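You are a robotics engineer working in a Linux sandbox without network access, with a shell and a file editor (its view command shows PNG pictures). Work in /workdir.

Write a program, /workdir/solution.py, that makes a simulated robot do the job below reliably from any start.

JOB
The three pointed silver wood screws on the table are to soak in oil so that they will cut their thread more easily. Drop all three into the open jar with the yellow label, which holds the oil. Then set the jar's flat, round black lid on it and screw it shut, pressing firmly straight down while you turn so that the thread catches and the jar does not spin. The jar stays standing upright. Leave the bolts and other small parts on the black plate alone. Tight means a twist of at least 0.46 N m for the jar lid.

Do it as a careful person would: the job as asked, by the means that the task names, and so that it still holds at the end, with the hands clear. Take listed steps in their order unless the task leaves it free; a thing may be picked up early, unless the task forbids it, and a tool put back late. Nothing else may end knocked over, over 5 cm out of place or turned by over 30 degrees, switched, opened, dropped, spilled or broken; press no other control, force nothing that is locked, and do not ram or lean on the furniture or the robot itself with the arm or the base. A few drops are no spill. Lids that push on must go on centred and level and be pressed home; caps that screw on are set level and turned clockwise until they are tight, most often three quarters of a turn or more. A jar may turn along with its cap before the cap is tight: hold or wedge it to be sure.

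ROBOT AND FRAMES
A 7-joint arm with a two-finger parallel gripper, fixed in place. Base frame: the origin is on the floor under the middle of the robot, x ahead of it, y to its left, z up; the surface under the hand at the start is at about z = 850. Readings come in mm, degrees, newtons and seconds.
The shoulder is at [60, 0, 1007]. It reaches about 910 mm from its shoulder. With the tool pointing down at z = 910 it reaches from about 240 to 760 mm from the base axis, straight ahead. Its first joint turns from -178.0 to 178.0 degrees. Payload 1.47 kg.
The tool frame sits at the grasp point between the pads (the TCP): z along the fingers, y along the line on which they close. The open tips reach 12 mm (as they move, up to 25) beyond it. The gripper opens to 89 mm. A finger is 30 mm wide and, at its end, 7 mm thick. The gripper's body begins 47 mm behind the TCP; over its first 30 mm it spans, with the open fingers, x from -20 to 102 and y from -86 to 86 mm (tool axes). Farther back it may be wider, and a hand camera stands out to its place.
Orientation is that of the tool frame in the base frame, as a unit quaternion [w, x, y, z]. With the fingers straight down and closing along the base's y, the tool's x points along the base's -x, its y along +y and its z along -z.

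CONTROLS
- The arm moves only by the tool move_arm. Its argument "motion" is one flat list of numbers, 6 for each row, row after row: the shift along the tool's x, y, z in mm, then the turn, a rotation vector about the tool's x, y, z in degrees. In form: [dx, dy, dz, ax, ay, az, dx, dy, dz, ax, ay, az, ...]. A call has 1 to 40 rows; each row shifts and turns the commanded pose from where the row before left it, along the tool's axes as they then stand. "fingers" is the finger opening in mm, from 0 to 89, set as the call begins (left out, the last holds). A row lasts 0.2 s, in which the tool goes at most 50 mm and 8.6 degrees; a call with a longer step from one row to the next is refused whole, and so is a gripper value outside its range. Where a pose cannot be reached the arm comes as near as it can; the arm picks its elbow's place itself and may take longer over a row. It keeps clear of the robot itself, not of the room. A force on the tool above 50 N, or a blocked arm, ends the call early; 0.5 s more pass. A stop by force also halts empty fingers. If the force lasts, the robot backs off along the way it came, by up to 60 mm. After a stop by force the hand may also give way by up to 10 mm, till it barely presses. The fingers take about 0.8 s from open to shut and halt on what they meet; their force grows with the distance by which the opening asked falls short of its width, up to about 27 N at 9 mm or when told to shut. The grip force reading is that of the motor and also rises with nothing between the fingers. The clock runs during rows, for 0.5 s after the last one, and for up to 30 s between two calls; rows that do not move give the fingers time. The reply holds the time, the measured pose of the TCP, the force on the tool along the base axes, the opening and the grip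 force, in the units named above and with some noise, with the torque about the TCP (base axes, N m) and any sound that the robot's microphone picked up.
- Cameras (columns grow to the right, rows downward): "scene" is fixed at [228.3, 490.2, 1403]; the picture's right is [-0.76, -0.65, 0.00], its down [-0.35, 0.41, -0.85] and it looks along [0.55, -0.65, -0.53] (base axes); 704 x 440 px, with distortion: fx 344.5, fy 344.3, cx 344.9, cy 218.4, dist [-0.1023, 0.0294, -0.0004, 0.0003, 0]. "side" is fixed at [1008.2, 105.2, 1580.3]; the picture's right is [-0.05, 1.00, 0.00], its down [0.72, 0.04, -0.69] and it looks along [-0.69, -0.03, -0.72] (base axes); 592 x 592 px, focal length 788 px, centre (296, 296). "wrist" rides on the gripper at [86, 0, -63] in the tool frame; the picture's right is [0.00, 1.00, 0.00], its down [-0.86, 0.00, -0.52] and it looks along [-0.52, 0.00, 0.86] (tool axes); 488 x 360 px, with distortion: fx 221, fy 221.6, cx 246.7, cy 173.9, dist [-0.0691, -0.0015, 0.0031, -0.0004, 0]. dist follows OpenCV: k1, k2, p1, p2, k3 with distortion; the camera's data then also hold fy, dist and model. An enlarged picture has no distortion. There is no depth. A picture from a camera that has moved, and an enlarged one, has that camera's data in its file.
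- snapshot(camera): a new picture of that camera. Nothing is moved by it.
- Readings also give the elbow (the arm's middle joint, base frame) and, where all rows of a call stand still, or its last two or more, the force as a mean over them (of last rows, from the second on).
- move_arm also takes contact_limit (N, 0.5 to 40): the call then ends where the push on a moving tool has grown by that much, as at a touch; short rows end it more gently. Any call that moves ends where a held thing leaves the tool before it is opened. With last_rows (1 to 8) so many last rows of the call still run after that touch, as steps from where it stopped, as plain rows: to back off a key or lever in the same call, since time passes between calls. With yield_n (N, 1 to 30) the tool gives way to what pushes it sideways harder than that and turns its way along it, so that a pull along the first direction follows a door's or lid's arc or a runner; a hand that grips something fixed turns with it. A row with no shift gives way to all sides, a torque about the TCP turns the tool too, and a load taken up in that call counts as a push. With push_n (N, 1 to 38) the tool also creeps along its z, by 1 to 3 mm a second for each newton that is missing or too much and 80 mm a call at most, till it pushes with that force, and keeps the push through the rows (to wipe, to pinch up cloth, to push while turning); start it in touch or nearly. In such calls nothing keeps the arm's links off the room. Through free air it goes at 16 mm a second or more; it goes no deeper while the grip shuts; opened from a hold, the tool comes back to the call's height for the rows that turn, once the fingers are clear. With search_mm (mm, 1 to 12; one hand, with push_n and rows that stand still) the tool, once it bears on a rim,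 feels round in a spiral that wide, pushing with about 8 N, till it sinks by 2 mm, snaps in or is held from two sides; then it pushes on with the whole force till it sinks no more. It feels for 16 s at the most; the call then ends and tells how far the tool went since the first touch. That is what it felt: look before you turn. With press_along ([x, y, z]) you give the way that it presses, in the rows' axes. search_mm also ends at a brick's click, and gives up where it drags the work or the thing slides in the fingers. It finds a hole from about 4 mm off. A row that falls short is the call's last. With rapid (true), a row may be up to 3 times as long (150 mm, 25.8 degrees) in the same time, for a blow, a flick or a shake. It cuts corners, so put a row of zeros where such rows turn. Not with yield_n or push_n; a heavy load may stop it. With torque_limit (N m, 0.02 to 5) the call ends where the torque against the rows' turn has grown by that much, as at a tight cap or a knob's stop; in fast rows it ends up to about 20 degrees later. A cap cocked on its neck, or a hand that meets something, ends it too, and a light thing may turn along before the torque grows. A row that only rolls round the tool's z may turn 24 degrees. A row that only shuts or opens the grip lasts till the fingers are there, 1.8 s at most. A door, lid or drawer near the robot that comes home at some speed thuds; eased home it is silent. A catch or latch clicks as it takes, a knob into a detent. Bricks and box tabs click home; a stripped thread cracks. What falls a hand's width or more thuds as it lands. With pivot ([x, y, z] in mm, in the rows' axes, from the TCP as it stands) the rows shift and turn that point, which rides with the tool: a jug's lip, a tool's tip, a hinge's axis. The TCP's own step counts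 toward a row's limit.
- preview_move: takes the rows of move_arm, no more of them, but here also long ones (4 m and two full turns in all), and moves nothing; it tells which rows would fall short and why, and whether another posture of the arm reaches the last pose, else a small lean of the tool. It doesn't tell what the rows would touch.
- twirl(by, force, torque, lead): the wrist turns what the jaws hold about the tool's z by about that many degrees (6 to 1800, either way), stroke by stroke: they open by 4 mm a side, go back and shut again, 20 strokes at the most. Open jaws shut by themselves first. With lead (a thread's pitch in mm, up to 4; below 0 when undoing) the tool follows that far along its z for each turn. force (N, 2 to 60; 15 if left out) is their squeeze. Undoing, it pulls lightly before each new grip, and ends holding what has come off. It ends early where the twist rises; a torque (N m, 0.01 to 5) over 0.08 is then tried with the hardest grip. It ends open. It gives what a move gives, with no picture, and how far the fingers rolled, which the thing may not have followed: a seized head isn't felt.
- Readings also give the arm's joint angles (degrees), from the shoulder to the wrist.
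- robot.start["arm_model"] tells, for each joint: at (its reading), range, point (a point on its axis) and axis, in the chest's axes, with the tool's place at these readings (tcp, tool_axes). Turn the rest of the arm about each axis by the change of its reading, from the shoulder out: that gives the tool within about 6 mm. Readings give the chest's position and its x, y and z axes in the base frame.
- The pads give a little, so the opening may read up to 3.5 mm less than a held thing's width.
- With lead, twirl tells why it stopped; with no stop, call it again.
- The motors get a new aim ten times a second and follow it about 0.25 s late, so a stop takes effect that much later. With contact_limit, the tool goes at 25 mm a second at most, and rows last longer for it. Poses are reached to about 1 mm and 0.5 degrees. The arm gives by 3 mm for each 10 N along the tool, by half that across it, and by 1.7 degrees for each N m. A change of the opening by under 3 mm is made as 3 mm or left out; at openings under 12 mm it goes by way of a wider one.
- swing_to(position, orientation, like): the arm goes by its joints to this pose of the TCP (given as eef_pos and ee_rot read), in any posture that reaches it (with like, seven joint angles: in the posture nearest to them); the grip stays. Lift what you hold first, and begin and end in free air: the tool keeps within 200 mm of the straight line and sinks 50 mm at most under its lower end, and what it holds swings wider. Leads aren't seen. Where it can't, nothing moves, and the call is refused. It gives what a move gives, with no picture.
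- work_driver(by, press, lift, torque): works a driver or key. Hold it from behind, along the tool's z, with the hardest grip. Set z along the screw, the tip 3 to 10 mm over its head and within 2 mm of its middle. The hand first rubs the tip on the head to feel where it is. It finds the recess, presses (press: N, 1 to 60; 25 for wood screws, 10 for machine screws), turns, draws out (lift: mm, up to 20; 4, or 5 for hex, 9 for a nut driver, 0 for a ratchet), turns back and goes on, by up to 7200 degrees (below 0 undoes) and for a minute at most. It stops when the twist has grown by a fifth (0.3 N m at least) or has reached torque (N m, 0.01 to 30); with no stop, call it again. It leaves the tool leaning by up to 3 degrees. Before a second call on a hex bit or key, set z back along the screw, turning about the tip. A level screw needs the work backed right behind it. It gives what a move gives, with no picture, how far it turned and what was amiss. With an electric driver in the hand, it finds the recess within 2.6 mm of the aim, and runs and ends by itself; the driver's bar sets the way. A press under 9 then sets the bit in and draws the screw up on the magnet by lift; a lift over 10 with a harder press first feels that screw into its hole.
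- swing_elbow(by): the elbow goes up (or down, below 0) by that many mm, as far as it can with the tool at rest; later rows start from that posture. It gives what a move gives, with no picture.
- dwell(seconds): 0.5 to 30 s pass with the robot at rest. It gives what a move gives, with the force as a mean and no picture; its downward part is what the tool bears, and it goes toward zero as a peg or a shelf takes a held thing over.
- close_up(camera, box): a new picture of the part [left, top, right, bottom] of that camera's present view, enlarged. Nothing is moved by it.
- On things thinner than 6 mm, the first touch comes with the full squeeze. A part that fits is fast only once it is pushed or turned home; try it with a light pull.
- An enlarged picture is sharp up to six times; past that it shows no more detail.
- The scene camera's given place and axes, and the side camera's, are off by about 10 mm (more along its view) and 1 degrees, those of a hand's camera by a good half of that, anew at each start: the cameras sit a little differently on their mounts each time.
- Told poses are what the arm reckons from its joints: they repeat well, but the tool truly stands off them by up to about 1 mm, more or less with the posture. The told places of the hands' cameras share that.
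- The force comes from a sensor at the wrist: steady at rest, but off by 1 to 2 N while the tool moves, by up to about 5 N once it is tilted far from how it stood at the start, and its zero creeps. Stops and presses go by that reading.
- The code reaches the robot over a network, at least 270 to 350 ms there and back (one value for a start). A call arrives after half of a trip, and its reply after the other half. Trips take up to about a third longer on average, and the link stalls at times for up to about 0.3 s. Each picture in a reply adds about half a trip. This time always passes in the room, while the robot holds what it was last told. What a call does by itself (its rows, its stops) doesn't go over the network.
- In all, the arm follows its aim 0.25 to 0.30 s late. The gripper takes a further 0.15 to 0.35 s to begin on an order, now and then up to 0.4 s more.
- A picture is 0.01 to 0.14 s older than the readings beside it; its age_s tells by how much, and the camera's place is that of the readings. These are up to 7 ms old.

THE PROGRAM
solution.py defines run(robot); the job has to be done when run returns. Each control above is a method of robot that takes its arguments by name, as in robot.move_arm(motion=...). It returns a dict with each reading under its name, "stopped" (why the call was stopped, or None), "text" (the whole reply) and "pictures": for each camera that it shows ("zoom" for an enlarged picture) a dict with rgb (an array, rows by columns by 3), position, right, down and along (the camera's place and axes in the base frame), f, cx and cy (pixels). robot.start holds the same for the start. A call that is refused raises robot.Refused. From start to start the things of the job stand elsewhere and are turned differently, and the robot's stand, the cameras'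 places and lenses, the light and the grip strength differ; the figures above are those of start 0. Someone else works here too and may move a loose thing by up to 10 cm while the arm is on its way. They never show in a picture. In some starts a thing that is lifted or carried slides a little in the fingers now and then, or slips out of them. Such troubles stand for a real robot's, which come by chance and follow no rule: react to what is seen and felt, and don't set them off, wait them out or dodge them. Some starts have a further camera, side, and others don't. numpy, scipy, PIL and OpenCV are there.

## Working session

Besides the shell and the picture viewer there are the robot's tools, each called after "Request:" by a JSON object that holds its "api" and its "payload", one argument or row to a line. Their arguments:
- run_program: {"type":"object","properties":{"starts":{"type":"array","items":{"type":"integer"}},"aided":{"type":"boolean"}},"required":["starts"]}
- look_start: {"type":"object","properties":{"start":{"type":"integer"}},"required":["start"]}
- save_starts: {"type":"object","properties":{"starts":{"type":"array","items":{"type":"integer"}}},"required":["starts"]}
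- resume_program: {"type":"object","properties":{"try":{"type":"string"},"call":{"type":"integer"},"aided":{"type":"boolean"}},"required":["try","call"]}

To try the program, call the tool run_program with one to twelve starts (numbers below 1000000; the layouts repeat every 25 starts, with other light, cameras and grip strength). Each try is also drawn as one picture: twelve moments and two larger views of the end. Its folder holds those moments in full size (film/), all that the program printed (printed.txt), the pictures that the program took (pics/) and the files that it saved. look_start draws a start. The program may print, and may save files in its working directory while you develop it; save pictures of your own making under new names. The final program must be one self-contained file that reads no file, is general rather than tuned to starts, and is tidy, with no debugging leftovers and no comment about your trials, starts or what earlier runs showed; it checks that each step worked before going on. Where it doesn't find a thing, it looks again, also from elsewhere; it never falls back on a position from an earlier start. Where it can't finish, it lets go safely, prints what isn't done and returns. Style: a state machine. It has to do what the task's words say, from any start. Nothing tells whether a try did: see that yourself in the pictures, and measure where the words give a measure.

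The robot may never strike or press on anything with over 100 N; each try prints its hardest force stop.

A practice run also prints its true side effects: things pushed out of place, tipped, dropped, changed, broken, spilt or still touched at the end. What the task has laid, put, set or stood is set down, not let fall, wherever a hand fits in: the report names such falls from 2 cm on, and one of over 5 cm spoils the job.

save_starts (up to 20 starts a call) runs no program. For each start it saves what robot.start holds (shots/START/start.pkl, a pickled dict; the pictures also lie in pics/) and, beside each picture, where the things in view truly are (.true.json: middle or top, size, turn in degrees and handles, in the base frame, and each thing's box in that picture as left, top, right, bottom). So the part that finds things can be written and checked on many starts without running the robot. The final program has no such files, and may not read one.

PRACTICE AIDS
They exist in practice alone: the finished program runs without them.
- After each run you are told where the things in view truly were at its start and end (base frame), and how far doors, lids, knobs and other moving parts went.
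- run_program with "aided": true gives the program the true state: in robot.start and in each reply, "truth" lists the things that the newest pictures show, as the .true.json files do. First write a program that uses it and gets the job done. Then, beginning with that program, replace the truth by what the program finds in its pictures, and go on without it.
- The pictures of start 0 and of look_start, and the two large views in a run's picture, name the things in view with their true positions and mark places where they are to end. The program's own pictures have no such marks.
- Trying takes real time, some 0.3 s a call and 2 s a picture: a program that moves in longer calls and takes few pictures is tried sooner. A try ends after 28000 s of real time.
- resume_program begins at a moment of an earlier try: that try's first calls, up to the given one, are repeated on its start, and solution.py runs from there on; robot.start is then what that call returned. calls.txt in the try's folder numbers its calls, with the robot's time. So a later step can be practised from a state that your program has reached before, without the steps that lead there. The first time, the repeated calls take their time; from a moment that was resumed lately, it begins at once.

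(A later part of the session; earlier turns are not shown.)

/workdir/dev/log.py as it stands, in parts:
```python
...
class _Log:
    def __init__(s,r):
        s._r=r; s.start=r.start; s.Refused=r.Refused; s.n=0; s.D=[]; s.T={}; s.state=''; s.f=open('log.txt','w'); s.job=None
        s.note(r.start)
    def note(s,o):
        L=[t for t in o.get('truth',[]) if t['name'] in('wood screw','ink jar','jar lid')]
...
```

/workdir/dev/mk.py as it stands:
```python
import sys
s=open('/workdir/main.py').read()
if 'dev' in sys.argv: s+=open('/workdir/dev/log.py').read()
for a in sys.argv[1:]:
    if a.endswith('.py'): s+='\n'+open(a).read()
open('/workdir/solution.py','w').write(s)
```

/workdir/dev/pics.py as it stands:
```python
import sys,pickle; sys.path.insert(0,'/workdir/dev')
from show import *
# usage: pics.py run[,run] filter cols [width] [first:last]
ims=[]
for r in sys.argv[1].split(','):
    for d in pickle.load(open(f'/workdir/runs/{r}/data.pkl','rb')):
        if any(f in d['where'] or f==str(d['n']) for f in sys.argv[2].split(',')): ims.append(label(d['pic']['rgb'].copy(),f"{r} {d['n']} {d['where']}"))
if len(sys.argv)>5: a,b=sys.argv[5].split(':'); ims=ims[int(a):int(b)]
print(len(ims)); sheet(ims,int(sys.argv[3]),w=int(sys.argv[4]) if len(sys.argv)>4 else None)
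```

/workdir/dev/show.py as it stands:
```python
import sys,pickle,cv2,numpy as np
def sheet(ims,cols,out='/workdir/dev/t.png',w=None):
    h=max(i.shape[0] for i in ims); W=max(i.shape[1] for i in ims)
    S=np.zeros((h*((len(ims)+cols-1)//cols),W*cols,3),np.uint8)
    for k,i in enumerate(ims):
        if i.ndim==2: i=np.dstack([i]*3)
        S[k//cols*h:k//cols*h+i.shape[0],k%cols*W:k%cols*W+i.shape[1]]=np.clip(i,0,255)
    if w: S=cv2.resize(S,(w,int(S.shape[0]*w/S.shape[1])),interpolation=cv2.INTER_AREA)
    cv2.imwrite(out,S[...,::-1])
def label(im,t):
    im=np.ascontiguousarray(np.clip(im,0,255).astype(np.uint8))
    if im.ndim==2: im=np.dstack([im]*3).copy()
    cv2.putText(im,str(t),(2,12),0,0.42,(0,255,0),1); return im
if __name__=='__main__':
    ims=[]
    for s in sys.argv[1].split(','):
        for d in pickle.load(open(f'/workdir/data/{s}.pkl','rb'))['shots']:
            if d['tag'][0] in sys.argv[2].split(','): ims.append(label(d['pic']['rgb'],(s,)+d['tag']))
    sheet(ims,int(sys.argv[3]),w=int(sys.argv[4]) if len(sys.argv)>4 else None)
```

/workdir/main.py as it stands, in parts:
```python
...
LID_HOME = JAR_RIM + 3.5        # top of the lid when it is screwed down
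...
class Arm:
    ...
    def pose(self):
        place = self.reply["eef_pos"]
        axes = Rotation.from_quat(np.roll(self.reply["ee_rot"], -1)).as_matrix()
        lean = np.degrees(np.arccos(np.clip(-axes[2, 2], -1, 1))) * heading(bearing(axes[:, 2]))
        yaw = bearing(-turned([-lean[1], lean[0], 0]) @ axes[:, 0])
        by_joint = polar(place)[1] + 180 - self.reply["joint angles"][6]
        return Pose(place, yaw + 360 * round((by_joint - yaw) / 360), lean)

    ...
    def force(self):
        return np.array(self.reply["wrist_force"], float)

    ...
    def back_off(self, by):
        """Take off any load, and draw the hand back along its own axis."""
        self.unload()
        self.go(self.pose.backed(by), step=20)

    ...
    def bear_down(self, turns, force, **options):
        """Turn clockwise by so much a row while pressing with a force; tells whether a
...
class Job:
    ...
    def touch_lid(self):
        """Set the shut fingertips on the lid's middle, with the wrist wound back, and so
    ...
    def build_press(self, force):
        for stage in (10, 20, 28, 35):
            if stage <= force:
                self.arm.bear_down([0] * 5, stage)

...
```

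```bash
cd /workdir; cp main.py dev/main_v2.py; grep -E "seat_lid|run_down|tighten|finish" runs/029_start0/log.txt | sed -e "s/'motion'://; s/locate_jar.sight_jar.travel.go.//; s/screw \[[^;]*;//g" | cut -c1-250; python3 dev/pics.py 029_start0 check_jar/zoom,drop_screw/zoom,touch_lid,pick_lid/zoom,seat_lid/zoom 5 1900
```

```text
190 seat_lid/move { 9} t=322 [543.9, 172.1, 1025.6] yaw-160 lean [0.3, 0.2] F [0.2, -0.1, -0.3] T [0.02, 0.01, 0.01] w 68.4 J [-48, 41, 93, 96, -41, 87, 28] 
191 seat_lid/locate_jar/sight_jar/zoom [54, 0, 434, 280]  jar [604, 194, 895] y85 t0 ;   lid [543, 172, 1011] y-47 t1
192 seat_lid/zoom [128, 156, 355, 323]  jar [604, 194, 895] y85 t0 ;   lid [543, 172, 1011] y-47 t1
193 seat_lid/go/move { 3} t=325 [603.6, 195.2, 975.8] yaw-161 lean [-0.1, -0.1] F [0.3, -0.5, -0.5] T [0.07, 0.04, 0.01] w 68.4 J [-32, 47, 79, 85, -47, 85, 28] 
194 seat_lid/feel/move { 7, 'contact_limit': 3.0} t=328 [604.3, 194.1, 953.1] yaw-161 lean [0.1, -0.1] F [0.4, 0.4, 0.1] T [0.07, -0.13, 0.02] w 68.4 J [-33, 48, 78, 88, -48, 82, 28] stopped in row 7: the force on the tool changed by as much as was a
195 seat_lid/move { 5, 'push_n': 14, 'search_mm': 5} t=345 [606.7, 188.8, 953.0] yaw-160 lean [0.2, 0.0] F [3.5, 1.3, 8.5] T [0.03, 0.04, 0.02] w 68.4 J [-33, 46, 76, 88, -46, 81, 26] the tool went since the first touch: [2.5, -5.5, 0.0]
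196 seat_lid/move { 2} t=347 [605.4, 188.0, 953.0] yaw-160 lean [0.0, -0.1] F [2.0, 1.3, 3.4] T [-0.02, 0.01, 0.01] w 68.4 J [-33, 46, 76, 88, -45, 81, 26] 
197 seat_lid/grip/move { 7, 'fingers': 89.0} t=349 [604.5, 187.2, 951.1] yaw-160 lean [-0.1, -0.1] F [0.1, 0.0, 0.4] T [0.0, 0.01, 0.0] w 88.4 J [-33, 46, 76, 89, -45, 81, 26] 
198 seat_lid/back_off/go/move { 4} t=351 [604.9, 187.8, 1011.4] yaw-160 lean [0.0, -0.1] F [0.4, 0.3, 0.2] T [-0.04, 0.05, 0.0] w 88.4 J [-31, 43, 77, 81, -41, 87, 23] 
199 run_down/touch_lid/sight_lid/travel/go/move { 4, 'fingers': 89.0} t=353 [604.6, 194.6, 1051.1] yaw-160 lean [-0.1, -0.1] F [0.0, 0.0, 0.1] T [0.01, -0.01, 0.01] w 88.4 J [-27, 42, 77, 73, -41, 94, 23] 
200 run_down/touch_lid/sight_lid/zoom [145, 79, 343, 225]  jar [605, 187, 895] y85 t0 ;   lid [605, 187, 939] y-47 t0
201 run_down/touch_lid/go/move { 27, 'fingers': 0} t=360 [606.5, 187.3, 1016.6] yaw25 lean [-0.0, 0.2] F [0.2, 0.2, 0.0] T [-0.02, 0.02, 0.01] w 0.0 J [-31, 62, 98, 77, -63, 103, -152] 
202 run_down/touch_lid/go/move { 2} t=361 [606.3, 187.5, 990.5] yaw25 lean [-0.0, 0.2] F [0.4, 0.1, 0.3] T [-0.01, 0.05, 0.01] w 0.0 J [-32, 64, 98, 81, -65, 101, -151] 
203 run_down/touch_lid/feel/move { 7, 'contact_limit': 3.0} t=364 [606.6, 187.6, 969.8] yaw25 lean [0.4, -0.3] F [0.2, -0.1, 0.9] T [0.0, 0.06, 0.01] w 0.0 J [-33, 65, 97, 84, -66, 98, -150] stopped in row 7: the force on the tool changed by as much 
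204 run_down/build_press/bear_down/move { 5, 'push_n': 10} t=366 [606.6, 187.5, 969.5] yaw25 lean [0.2, 0.2] F [-0.5, -2.0, 9.7] T [-0.07, 0.12, 0.02] w 0.0 J [-33, 65, 97, 84, -66, 98, -150] 
205 run_down/build_press/bear_down/move { 5, 'push_n': 20} t=368 [606.6, 187.6, 969.3] yaw25 lean [0.3, 0.2] F [-0.2, -2.4, 20.1] T [-0.11, 0.11, 0.03] w 0.0 J [-33, 65, 97, 84, -66, 98, -150] 
206 run_down/bear_down/move { 3, 'push_n': 22.0} t=369 [606.4, 186.8, 968.9] yaw0 lean [-0.0, 0.1] F [-1.8, -3.2, 22.2] T [-0.12, 0.09, 0.08] w 0.0 J [-34, 62, 94, 84, -63, 96, -126] 
207 run_down/bear_down/move { 3, 'push_n': 22.0} t=371 [606.3, 187.1, 968.6] yaw-25 lean [-0.0, -0.1] F [-2.7, -3.2, 21.7] T [-0.03, 0.15, 0.08] w 0.0 J [-34, 59, 90, 84, -59, 93, -103] 
208 run_down/bear_down/move { 3, 'push_n': 22.0} t=372 [605.5, 186.9, 968.4] yaw-50 lean [0.0, 0.1] F [-3.9, -3.4, 21.9] T [-0.01, 0.09, 0.08] w 0.0 J [-34, 56, 87, 85, -56, 90, -79] 
209 run_down/bear_down/move { 3, 'push_n': 22.0} t=374 [605.1, 187.8, 968.0] yaw-75 lean [0.1, 0.1] F [-3.9, -1.5, 21.4] T [-0.05, 0.16, 0.08] w 0.0 J [-34, 52, 84, 86, -52, 87, -56] 
210 run_down/bear_down/move { 3, 'push_n': 22.0} t=376 [604.1, 188.0, 967.9] yaw-100 lean [0.0, 0.2] F [-3.2, -1.0, 21.8] T [-0.07, 0.16, 0.08] w 0.0 J [-33, 48, 80, 86, -47, 84, -32] 
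211 run_down/bear_down/move { 3, 'push_n': 22.0} t=377 [603.9, 188.9, 967.5] yaw-125 lean [-0.1, -0.1] F [-5.1, -1.4, 21.6] T [0.02, 0.16, 0.08] w 0.0 J [-32, 44, 75, 87, -43, 82, -9] 
212 run_down/bear_down/move { 3, 'push_n': 22.0} t=379 [604.0, 189.7, 967.3] yaw-150 lean [-0.3, 0.1] F [-4.3, 1.2, 22.4] T [-0.01, 0.09, 0.06] w 0.0 J [-30, 40, 70, 87, -38, 79, 12] 
213 run_down/bear_down/move { 3, 'push_n': 22.0} t=380 [604.2, 190.4, 967.0] yaw-175 lean [0.2, 0.1] F [-1.5, 3.2, 20.4] T [0.04, 0.2, 0.07] w 0.0 J [-28, 36, 65, 88, -34, 76, 35] 
214 run_down/bear_down/move { 3, 'push_n': 22.0} t=382 [604.7, 190.8, 966.7] yaw160 lean [0.2, 0.3] F [0.7, 4.1, 19.2] T [0.1, 0.05, 0.07] w 0.0 J [-26, 33, 60, 88, -29, 74, 57] 
215 run_down/bear_down/move { 3, 'push_n': 22.0} t=384 [605.6, 191.0, 966.6] yaw135 lean [0.5, 0.0] F [1.0, 3.7, 21.9] T [0.13, -0.01, 0.13] w 0.0 J [-22, 30, 54, 88, -26, 73, 80] 
216 run_down/bear_down/move { 3, 'push_n': 22.0} t=385 [606.2, 188.7, 966.5] yaw110 lean [0.1, -0.3] F [0.2, 0.3, 22.0] T [0.1, 0.0, 0.2] w 0.0 J [-18, 28, 48, 88, -22, 72, 103] 
217 run_down/back_off/unload/move { 2} t=387 [606.1, 188.5, 966.7] yaw110 lean [-0.4, -0.4] F [3.6, 2.0, 11.6] T [0.08, -0.07, -0.01] w 0.0 J [-18, 28, 48, 88, -22, 73, 103] 
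218 run_down/back_off/unload/move { 2} t=388 [605.3, 188.5, 967.1] yaw110 lean [-0.6, -0.4] F [3.0, 1.8, 8.3] T [0.07, -0.04, 0.0] w 0.0 J [-17, 28, 47, 88, -22, 73, 103] 
219 run_down/back_off/unload/move { 2} t=390 [604.4, 187.9, 966.8] yaw110 lean [-1.1, -0.6] F [0.7, 1.0, 4.9] T [0.09, 0.03, -0.01] w 0.0 J [-17, 29, 47, 87, -22, 74, 103] 
220 run_down/back_off/go/move { 3} t=391 [604.4, 187.0, 1003.5] yaw110 lean [-1.3, -0.8] F [0.5, 0.1, 0.0] T [-0.01, 0.06, 0.0] w 0.0 J [-16, 28, 47, 82, -20, 80, 102] 
221 run_down/back_off/go/move { 1} t=392 [604.8, 188.4, 1006.7] yaw110 lean [-1.3, -0.8] F [0.3, -0.1, -0.1] T [0.02, 0.03, 0.01] w 0.0 J [-16, 28, 47, 81, -20, 80, 102] 
222 tighten/touch_lid/sight_lid/travel/go/move { 15, 'fingers': 89.0} t=396 [606.9, 187.8, 1049.2] yaw-161 lean [0.2, -0.1] F [0.1, 0.2, -0.2] T [-0.03, 0.01, 0.0] w 88.8 J [-24, 33, 64, 75, -30, 88, 17] 
223 tighten/touch_lid/sight_lid/zoom [147, 81, 342, 225]  jar [604, 185, 895] y58 t0 ;   lid [604, 185, 936] y39 t0
224 tighten/touch_lid/go/move { 27, 'fingers': 0} t=403 [605.0, 185.4, 1013.9] yaw24 lean [0.1, 0.1] F [0.3, 0.1, -0.1] T [0.0, 0.03, 0.01] w 0.0 J [-33, 55, 92, 79, -56, 97, -154] 
225 tighten/touch_lid/go/move { 3} t=405 [605.0, 184.6, 988.1] yaw24 lean [0.2, 0.0] F [0.4, 0.0, 0.3] T [0.01, 0.05, 0.01] w 0.0 J [-34, 57, 91, 83, -57, 94, -153] 
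226 tighten/touch_lid/feel/move { 7, 'contact_limit': 3.0} t=407 [605.2, 185.9, 967.0] yaw24 lean [-0.1, -0.1] F [-0.2, 0.0, 0.9] T [-0.02, -0.01, 0.0] w 0.0 J [-34, 58, 89, 85, -58, 92, -152] stopped in row 7: the force on the tool changed by as muc
227 tighten/build_press/bear_down/move { 5, 'push_n': 10} t=409 [605.3, 185.9, 966.8] yaw24 lean [-0.3, 0.3] F [-2.2, -2.2, 9.7] T [-0.06, 0.06, 0.01] w 0.0 J [-34, 58, 89, 85, -57, 91, -152] 
228 tighten/build_press/bear_down/move { 5, 'push_n': 20} t=411 [605.2, 186.2, 966.5] yaw24 lean [0.3, 0.1] F [-3.8, -4.6, 20.7] T [-0.16, 0.21, 0.02] w 0.0 J [-35, 57, 89, 86, -58, 91, -152] 
229 tighten/build_press/bear_down/move { 5, 'push_n': 28} t=413 [605.3, 185.9, 966.2] yaw24 lean [0.3, 0.3] F [-3.5, -4.8, 27.8] T [-0.19, 0.22, 0.02] w 0.0 J [-35, 58, 89, 86, -58, 91, -152] 
230 tighten/build_press/bear_down/move { 5, 'push_n': 35} t=415 [605.4, 186.1, 966.1] yaw24 lean [0.2, 0.2] F [-4.1, -4.6, 35.2] T [-0.18, 0.26, 0.01] w 0.0 J [-34, 57, 89, 86, -58, 91, -152] 
231 tighten/bear_down/move { 2} t=416 [605.4, 186.1, 966.1] yaw21 lean [0.2, 0.2] F [-2.0, -3.9, 38.1] T [-0.16, 0.28, 0.32] w 0.0 J [-35, 57, 89, 86, -57, 90, -149] 
232 tighten/bear_down/move { 2} t=418 [605.3, 186.3, 966.1] yaw16 lean [0.5, -0.0] F [0.1, -3.2, 38.0] T [-0.13, 0.18, 0.35] w 0.0 J [-35, 56, 88, 86, -57, 90, -145] 
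233 tighten/bear_down/move { 2} t=419 [605.4, 187.0, 966.3] yaw13 lean [-0.0, 0.3] F [-2.0, -2.4, 41.2] T [-0.09, 0.19, 0.34] w 0.0 J [-34, 56, 87, 86, -56, 90, -142] 
234 tighten/bear_down/move { 2} t=421 [605.3, 187.3, 966.3] yaw9 lean [0.1, 0.0] F [-1.5, -2.3, 43.1] T [-0.06, 0.16, 0.42] w 0.0 J [-34, 55, 87, 86, -55, 89, -138] 
235 tighten/bear_down/move { 2} t=422 [605.2, 187.5, 966.3] yaw5 lean [0.2, 0.1] F [1.5, -0.9, 41.7] T [0.03, 0.15, 0.38] w 0.0 J [-34, 55, 86, 86, -55, 89, -134] 
236 tighten/bear_down/move { 2} t=424 [605.4, 188.0, 966.2] yaw1 lean [0.0, -0.1] F [-0.5, -1.1, 43.8] T [-0.02, 0.07, 0.4] w 0.0 J [-34, 54, 85, 85, -54, 89, -130] 
237 tighten/bear_down/move { 2} t=425 [605.4, 187.8, 966.2] yaw-3 lean [0.1, 0.1] F [-1.0, -1.0, 45.4] T [-0.02, 0.15, 0.41] w 0.0 J [-34, 54, 85, 86, -54, 88, -127] 
238 tighten/bear_down/move { 3} t=427 [605.8, 188.2, 966.2] yaw-21 lean [0.2, 0.2] F [0.4, -0.3, 44.2] T [0.01, 0.03, 0.43] w 0.0 J [-34, 52, 84, 86, -52, 87, -109] 
239 tighten/bear_down/move { 3} t=428 [606.2, 188.6, 966.2] yaw-39 lean [0.2, 0.2] F [0.3, 0.3, 45.0] T [0.06, 0.12, 0.4] w 0.0 J [-33, 50, 81, 86, -49, 85, -93] 
240 tighten/bear_down/move { 3} t=430 [606.7, 188.5, 966.2] yaw-57 lean [-0.2, -0.0] F [-0.6, -0.5, 45.5] T [0.03, 0.1, 0.4] w 0.0 J [-32, 48, 79, 86, -47, 84, -76] 
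241 tighten/bear_down/move { 3} t=432 [607.0, 188.8, 966.4] yaw-75 lean [0.0, 0.0] F [-0.5, 0.5, 44.6] T [-0.01, 0.05, 0.42] w 0.0 J [-32, 45, 76, 86, -44, 82, -59] 
242 tighten/bear_down/move { 3} t=433 [607.3, 188.8, 966.3] yaw-93 lean [0.2, -0.0] F [-0.4, 0.0, 45.9] T [-0.03, 0.02, 0.44] w 0.0 J [-31, 44, 74, 86, -42, 81, -42] 
243 tighten/bear_down/move { 3} t=435 [608.2, 189.0, 966.0] yaw-111 lean [0.1, -0.1] F [1.1, 1.2, 45.5] T [0.04, -0.04, 0.38] w 0.0 J [-30, 41, 70, 86, -39, 79, -26] 
244 tighten/bear_down/move { 3} t=437 [608.5, 188.5, 966.0] yaw-129 lean [0.2, -0.2] F [-0.1, -0.5, 45.5] T [-0.09, 0.06, 0.43] w 0.0 J [-29, 39, 68, 87, -37, 78, -9] 
245 tighten/bear_down/move { 3, 'torque_limit': 0.040000000000000036} t=438 [609.3, 188.5, 966.8] yaw-130 lean [-0.2, -0.2] F [-0.5, -1.4, 3.3] T [-0.01, 0.1, -0.01] w 0.0 J [-28, 39, 67, 86, -36, 78, -8] stopped in row 2: the torque grew by the amou
246 finish/get_clear/go/move { 4} t=440 [609.2, 189.6, 1025.4] yaw-130 lean [-0.2, -0.2] F [0.1, -0.4, 0.0] T [0.05, 0.0, 0.0] w 0.0 J [-26, 38, 69, 77, -35, 87, -10] 
247 finish/go/move { 2, 'fingers': 89.0} t=442 [609.2, 189.3, 1089.8] yaw-130 lean [-0.1, -0.2] F [-0.1, 0.1, -0.1] T [0.0, -0.02, 0.01] w 88.8 J [-19, 37, 67, 64, -34, 97, -13] 
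10
```

View /workdir/dev/t.png

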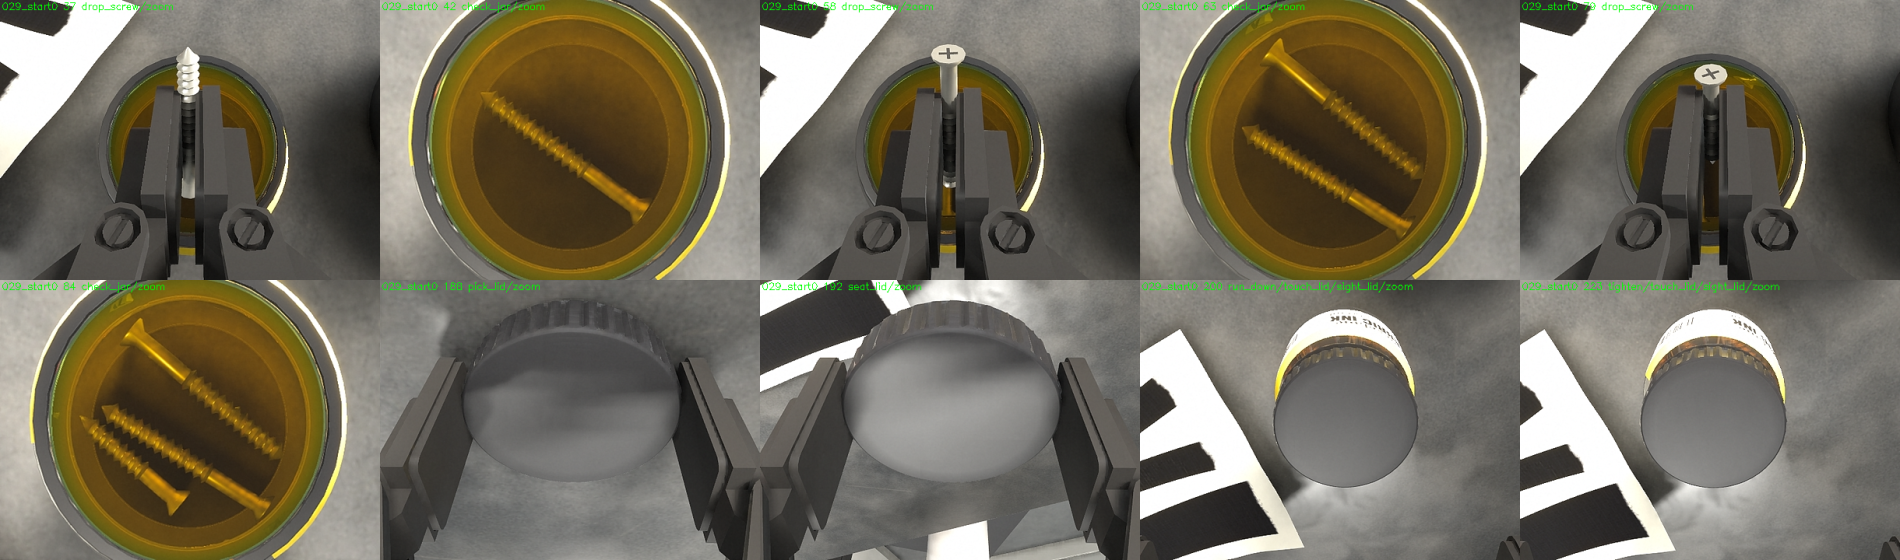

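```bash
cd /workdir; ls runs | tr '\n' ' '; for r in runs/022*; do echo $r; done; sed -n '/^def run/,$p' runs/022_start0/solution.py; cut -c1-200 runs/022_start0/printed.txt | head -70
```

```text
002_start0 003_start0 004_start0 005_start0 006_start0 007_start0 008_start0 009_start0 010_start0 011_start0 012_start0 013_start0 014_start0 015_start0 016_start0 017_start1 017_start10 017_start2 018_start0 019_start0 020_start0 021_start0 022_start0 023_start0 024_start0 025_start0 025_start12 025_start9 026_start0 027_start0 028_start0 029_start0 runs/022_start0
def run(robot):
    a=A(robot)
    def rel():
        o=a.call('snapshot',show=False,camera='wrist'); d={t['name']:t for t in o['truth']}
        return np.array(d['ink jar']['centre'][:2]),(d['jar lid']['yaw']-d['ink jar']['yaw']+180)%360-180,d['jar lid']['centre'][2],d['ink jar']['yaw']
    g=lambda *x,**k:a.go(*x,show=False,**k)
    def step(ang,n,Ft=45.5,lim=None):
        o=a.last; R=a.R
        F=np.array(o['wrist_force']); 
        dz=float(np.clip((Ft-F[2])*0.22,-0.7,1.5))
        w=0.8*np.degrees(np.cross(R[:,2],[0,0,-1]))
        d=np.r_[F[:2]*0.12,0]
        rows=list(np.r_[R.T@d+[0,0,dz],R.T@w+[0,0,min(ang,2)]])+[0,0,0,0,0,ang]*(n-1)
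        k={'torque_limit':max(0.02,lim-o['ft_torque'][2])} if lim else {}
        o=a.call('move_arm',motion=[float(x) for x in rows],show=False,**k)
        r=rel(); print(ang,n,lim,o['time'],o['wrist_force'],o['ft_torque'],np.round(a.p[:2]-r[0]),r[1],r[3],o['stopped'] or '')
        return o
    c=np.r_[rel()[0],0]
    g(c+[0,0,990],down(150),fingers=0); R=down(300); g(c+[0,0,990],R); g(c+[0,0,975],R); o=g(c+[0,0,964],R,step=4,contact_limit=3)
    a.call('move_arm',motion=[0]*42,push_n=36,show=False)
    for k in range(7): step(2,2)
    for lim in (0.7,0.7,0.7,0.62,0.62,0.62,0.56,0.56,0.56,0.52,0.52,0.52,0.48,0.48,0.48):
        o=step(8,3,lim=lim)
        if o['stopped']: break
    a.call('move_arm',motion=[0,0,-35,0,0,0]+[0]*6,show=False)
2 2 None 70.8 [-7.0, -0.3, 36.6] [0.08, 0.23, 0.2] [-1.  1.] -97.0 19.0 
2 2 None 72.7 [-2.8, 1.1, 36.9] [0.05, 0.04, 0.32] [-0.  1.] -99.0 17.0 
2 2 None 74.6 [-1.1, 1.6, 39.0] [0.11, 0.07, 0.36] [-0.  1.] -100.0 14.0 
2 2 None 76.7 [-1.2, 1.0, 40.7] [0.09, 0.08, 0.38] [-0.  1.] -101.0 13.0 
2 2 None 78.6 [-0.8, 1.9, 41.9] [0.08, 0.0, 0.36] [0. 1.] -101.0 10.0 
2 2 None 80.6 [0.9, 1.4, 42.4] [0.08, 0.02, 0.38] [0. 1.] -101.0 10.0 
2 2 None 82.7 [0.0, 1.4, 43.9] [0.02, -0.02, 0.42] [0. 1.] -101.0 9.0 
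8 3 0.7 84.9 [-1.9, -0.1, 46.0] [0.08, 0.04, 0.34] [1. 1.] -103.0 -6.0 
8 3 0.7 87.0 [0.4, -0.2, 44.8] [0.05, 0.01, 0.37] [1. 0.] -105.0 -22.0 
8 3 0.7 89.4 [0.9, -0.2, 44.9] [0.03, 0.02, 0.43] [ 2. -0.] -107.0 -36.0 
8 3 0.62 91.5 [-0.7, -0.5, 45.9] [0.01, 0.04, 0.44] [ 1. -0.] -107.0 -53.0 
8 3 0.62 93.6 [0.4, 0.3, 46.4] [0.01, 0.02, 0.43] [ 1. -0.] -108.0 -69.0 
8 3 0.62 95.9 [1.1, 0.0, 45.9] [0.05, -0.02, 0.44] [ 1. -1.] -109.0 -85.0 
8 3 0.56 98.0 [-0.5, -0.7, 46.3] [0.0, -0.03, 0.42] [ 1. -1.] -109.0 -101.0 
8 3 0.56 100.6 [0.2, 0.4, 46.6] [0.03, 0.01, 0.42] [ 1. -1.] -110.0 -117.0 
8 3 0.56 102.7 [1.2, 0.3, 45.9] [-0.01, 0.02, 0.42] [ 1. -1.] -111.0 -133.0 
8 3 0.52 105.4 [-0.4, -0.2, 45.1] [-0.07, -0.02, 0.41] [ 0. -1.] -111.0 -149.0 
8 3 0.52 108.0 [0.0, -0.1, 46.3] [-0.04, 0.07, 0.41] [ 0. -2.] -111.0 -164.0 
8 3 0.52 110.5 [-1.5, -0.4, 46.4] [0.07, -0.03, 0.44] [-1. -1.] -111.0 -177.0 
8 3 0.48 113.0 [-1.2, -0.2, 3.3] [-0.01, 0.05, -0.02] [-0. -1.] -111.0 171.0 stopped in row 3: the torque grew by the amount asked; the commanded pose is now the measured one
```

```bash
cd /workdir; cat > dev/x2.py <<'E'
def SETUP(job):
    arm=job.arm; r=job.robot
    def rel():
        o=r.snapshot(camera='wrist'); d={t['name']:t for t in o['truth']}
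        if 'jar lid' not in d or 'ink jar' not in d: return None
        return (d['jar lid']['yaw']-d['ink jar']['yaw']+180)%360-180,d['ink jar']['yaw'],d['ink jar']['centre'][:2]
    job.eye.lens=dict(rgb=np.zeros((360,488,3)),f=221,cx=246.7,cy=173.9,dist=[-0.0691])
    job.eye.error=np.array([3.54,3.16,-2.69,-0.41,-0.53,-0.17])
    job.jar=np.array([605.,186.]); job.lid_top=LID_HOME
    def bd(turns,force,**k):
        s=arm.bear_down(turns,force,**k); print(turns,'F',arm.force[2],'T',arm.twist,'yaw %.0f'%arm.pose.yaw,rel(),s or '')
    job.touch_lid(); print(rel()); job.build_press(46)
    for _ in range(12):
        if arm.force[2]>44: break
        bd([2,2],46)
    for _ in range(7): bd([2,8,8],46)
    for _ in range(4): bd([0,16],46)
    for _ in range(3): bd([0,24],46)
    arm.back_off(40)
E
python3 - <<'E'
s=open('/workdir/dev/log.py').read()
if '_W0' not in s:
    s=s.replace("s._r=r; s.start=r.start;","s._r=r; s.start=r.start\n        if 'wrist' not in s.start.get('pictures',{}): s.start=_W0=r.snapshot(camera='wrist')\n       ")
    open('/workdir/dev/log.py','w').write(s)
E
sed -n 3,12p dev/log.py; sed -i '/job.eye.lens=/d' dev/x2.py; python3 dev/mk.py dev dev/x2.py
```

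```text
# ======== DEV LOGGING ========
import pickle as _pk, traceback as _tb
class _Log:
    def __init__(s,r):
        s._r=r; s.start=r.start
        if 'wrist' not in s.start.get('pictures',{}): s.start=_W0=r.snapshot(camera='wrist')
        s.Refused=r.Refused; s.n=0; s.D=[]; s.T={}; s.state=''; s.f=open('log.txt','w'); s.job=None
        s.note(r.start)
    def note(s,o):
        L=[t for t in o.get('truth',[]) if t['name'] in('wood screw','ink jar','jar lid')]
```

Request:
{"api": "resume_program", "payload": {
  "try": "029_start0",
  "call": 221,
  "aided": true
}}

```text
start 0: the program crashed; ended at 393 s after 1 calls; force stops 0; side effects: none; picture: runs/030_start0/film.png
truly, at the start (base frame, mm): wood screw middle [618.0, -42.0, 854.0], turned -128.0 degrees; ink jar middle [604.0, 194.0, 895.0], turned 85.0 degrees; wood screw middle [448.0, 118.0, 854.0], turned 28.0 degrees; wood screw middle [612.0, 78.0, 854.0], turned -138.0 degrees; jar lid middle [368.0, 127.0, 857.0], turned -45.0 degrees
truly, at the end (base frame, mm): wood screw middle [607.0, 179.0, 857.0], turned -126.0 degrees; ink jar middle [604.0, 185.0, 895.0], turned 58.0 degrees; wood screw middle [596.0, 187.0, 857.0], turned 51.0 degrees; wood screw middle [597.0, 203.0, 857.0], turned 42.0 degrees; jar lid middle [604.0, 185.0, 936.0], turned 39.0 degrees; cloth tape roll middle [757.0, 170.0, 874.0], turned -45.0 degrees; short tape strip middle [478.0, 295.0, 855.0], its own corners [[432.0, 327.0, 851.0], [505.0, 247.0, 866.0], [523.0, 263.0, 863.0], [450.0, 343.0, 852.0]], 100% lying open; short tape strip middle [508.0, 324.0, 852.0], its own corners [[456.0, 347.0, 852.0], [545.0, 283.0, 860.0], [559.0, 302.0, 857.0], [470.0, 366.0, 852.0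]], 100% lying open; cardboard spacer middle [727.0, 37.0, 852.0], turned -37.0 degrees; ink spatula middle [590.0, 421.0, 857.0], turned 127.0 degrees; release paper middle [424.0, 333.0, 859.0], its own corners [[254.0, 375.0, 863.0], [478.0, 172.0, 893.0], [595.0, 291.0, 862.0], [372.0, 494.0, 887.0]], 100% lying open; long tape strip middle [391.0, 300.0, 857.0], its own corners [[273.0, 377.0, 860.0], [476.0, 192.0, 883.0], [509.0, 225.0, 874.0], [306.0, 411.0, 864.0]], 100% lying open; cardboard spacer middle [687.0, -51.0, 852.0], turned -51.0 degrees; short tape strip middle [410.0, 416.0, 856.0], its own corners [[364.0, 447.0, 868.0], [438.0, 368.0, 851.0], [456.0, 385.0, 851.0], [382.0, 462.0, 871.0]], 100% lying open; short tape strip middle [380.0, 387.0, 854.0], its own corners [[329.0, 411.0, 861.0], [416.0, 344.0, 852.0], [430.0, 363.0, 851.0], [345.0, 429.0, 865.0]], 100% lying open; cardboard spacer middle [730.0, -87.0, 852.0], turned -33.0 degrees
Traceback (most recent call last):
  File "solution.py", line 969, in run
    r=_Log(robot); job=Job(r); r.job=job
                       ~~~^^^
  File "solution.py", line 571, in __init__
    self.eye = Eye(robot, self.arm)
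               ~~~^^^^^^^^^^^^^^^^^
  File "solution.py", line 500, in __init__
    told, tool = View(self.lens, self.error), arm.pose
                                              ^^^^^^^^
  File "solution.py", line 370, in pose
    place = self.reply["eef_pos"]
            ~~~~~~~~~~^^^^^^^^^^^
KeyError: 'eef_pos'
```

```bash
cd /workdir; sed -i "s/s.start=_W0=r.snapshot(camera='wrist')/s.start=dict(r.start,pictures=r.snapshot(camera='wrist')['pictures']); _W0=0/" dev/log.py; python3 dev/mk.py dev dev/x2.py; wc -l main.py
```

```text
938 main.py
```

Request:
{"api": "resume_program", "payload": {
  "try": "029_start0",
  "call": 221,
  "aided": true
}}

```text
start 0: the program ran to its end; ended at 470 s after 61 calls; force stops 0; side effects: none; picture: runs/031_start0/film.png
truly, at the start (base frame, mm): wood screw middle [618.0, -42.0, 854.0], turned -128.0 degrees; ink jar middle [604.0, 194.0, 895.0], turned 85.0 degrees; wood screw middle [448.0, 118.0, 854.0], turned 28.0 degrees; wood screw middle [612.0, 78.0, 854.0], turned -138.0 degrees; jar lid middle [368.0, 127.0, 857.0], turned -45.0 degrees
truly, at the end (base frame, mm): ink jar middle [603.0, 180.0, 895.0], turned 151.0 degrees; jar lid middle [603.0, 180.0, 936.0], turned 126.0 degrees; cloth tape roll middle [757.0, 170.0, 874.0], turned -45.0 degrees; short tape strip middle [478.0, 295.0, 855.0], its own corners [[432.0, 327.0, 851.0], [505.0, 247.0, 866.0], [523.0, 263.0, 863.0], [450.0, 343.0, 852.0]], 100% lying open; short tape strip middle [508.0, 324.0, 852.0], its own corners [[456.0, 347.0, 852.0], [545.0, 283.0, 860.0], [559.0, 302.0, 857.0], [470.0, 366.0, 852.0]], 100% lying open; cardboard spacer middle [727.0, 37.0, 852.0], turned -37.0 degrees; ink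 spatula middle [590.0, 421.0, 857.0], turned 127.0 degrees; release paper middle [424.0, 333.0, 859.0], its own corners [[254.0, 375.0, 863.0], [478.0, 172.0, 893.0], [595.0, 291.0, 862.0], [372.0, 494.0, 887.0]], 100% lying open; long tape strip middle [391.0, 300.0, 857.0], its own corners [[273.0, 377.0, 860.0], [476.0, 192.0, 883.0], [509.0, 225.0, 874.0], [306.0, 411.0, 864.0]], 100% lying open; cardboard spacer middle [769.0, -2.0, 852.0], turned -20.0 degrees; cardboard spacer middle [687.0, -51.0, 852.0], turned -51.0 degrees; cardboard spacer middle [730.0, -87.0, 852.0], turned -33.0 degrees; short tape strip middle [410.0, 416.0, 856.0], its own corners [[364.0, 447.0, 868.0], [438.0, 368.0, 851.0], [456.0, 385.0, 851.0], [382.0, 462.0, 871.0]], 100% lying open; short tape strip middle [380.0, 387.0, 854.0], its own corners [[329.0, 411.0, 861.0], [416.0, 344.0, 852.0], [430.0, 363.0, 851.0], [345.0, 429.0, 865.0]], 100% lying open; battery charger middle [924.0, 220.0, 879.0], turned -59.0 degrees; battery pack middle [873.0, 471.0, 874.0], turned -65.0 degrees
top 942.6
(-19.0, 58.0, [604.0, 185.0])
[2, 2] F 37.7 T 0.27 yaw 380 (-21.0, 56.0, [604.0, 186.0]) 
[2, 2] F 38.4 T 0.32 yaw 376 (-23.0, 55.0, [604.0, 187.0]) 
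[2, 2] F 41.4 T 0.36 yaw 373 (-23.0, 51.0, [604.0, 187.0]) 
[2, 2] F 43.0 T 0.36 yaw 368 (-23.0, 49.0, [604.0, 188.0]) 
[2, 2] F 42.9 T 0.39 yaw 364 (-23.0, 46.0, [604.0, 189.0]) 
[2, 2] F 43.5 T 0.38 yaw 361 (-25.0, 45.0, [604.0, 189.0]) 
[2, 2] F 43.9 T 0.38 yaw 357 (-25.0, 43.0, [604.0, 189.0]) 
[2, 2] F 45.5 T 0.42 yaw 353 (-25.0, 40.0, [604.0, 189.0]) 
[2, 8, 8] F 45.2 T 0.42 yaw 335 (-25.0, 25.0, [605.0, 190.0]) 
[2, 8, 8] F 45.1 T 0.41 yaw 317 (-25.0, 8.0, [606.0, 190.0]) 
[2, 8, 8] F 45.3 T 0.4 yaw 299 (-25.0, -8.0, [608.0, 190.0]) 
[2, 8, 8] F 45.8 T 0.41 yaw 281 (-25.0, -25.0, [609.0, 190.0]) 
[2, 8, 8] F 46.0 T 0.41 yaw 263 (-26.0, -42.0, [610.0, 189.0]) 
[2, 8, 8] F 45.8 T 0.44 yaw 245 (-26.0, -58.0, [611.0, 188.0]) 
[2, 8, 8] F 45.1 T 0.4 yaw 227 (-25.0, -75.0, [612.0, 187.0]) 
[0, 16] F 44.5 T 0.4 yaw 211 (-25.0, -91.0, [612.0, 187.0]) 
[0, 16] F 45.4 T 0.42 yaw 195 (-26.0, -106.0, [612.0, 185.0]) 
[0, 16] F 45.4 T 0.39 yaw 179 (-25.0, -122.0, [611.0, 184.0]) 
[0, 16] F 44.2 T 0.41 yaw 163 (-25.0, -138.0, [611.0, 184.0]) 
[0, 24] F 45.4 T 0.41 yaw 139 (-25.0, -162.0, [610.0, 184.0]) 
[0, 24] F 43.8 T 0.42 yaw 114 (-25.0, 175.0, [609.0, 184.0]) 
[0, 24] F 43.3 T 0.38 yaw 91 (-26.0, 152.0, [608.0, 184.0])
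```

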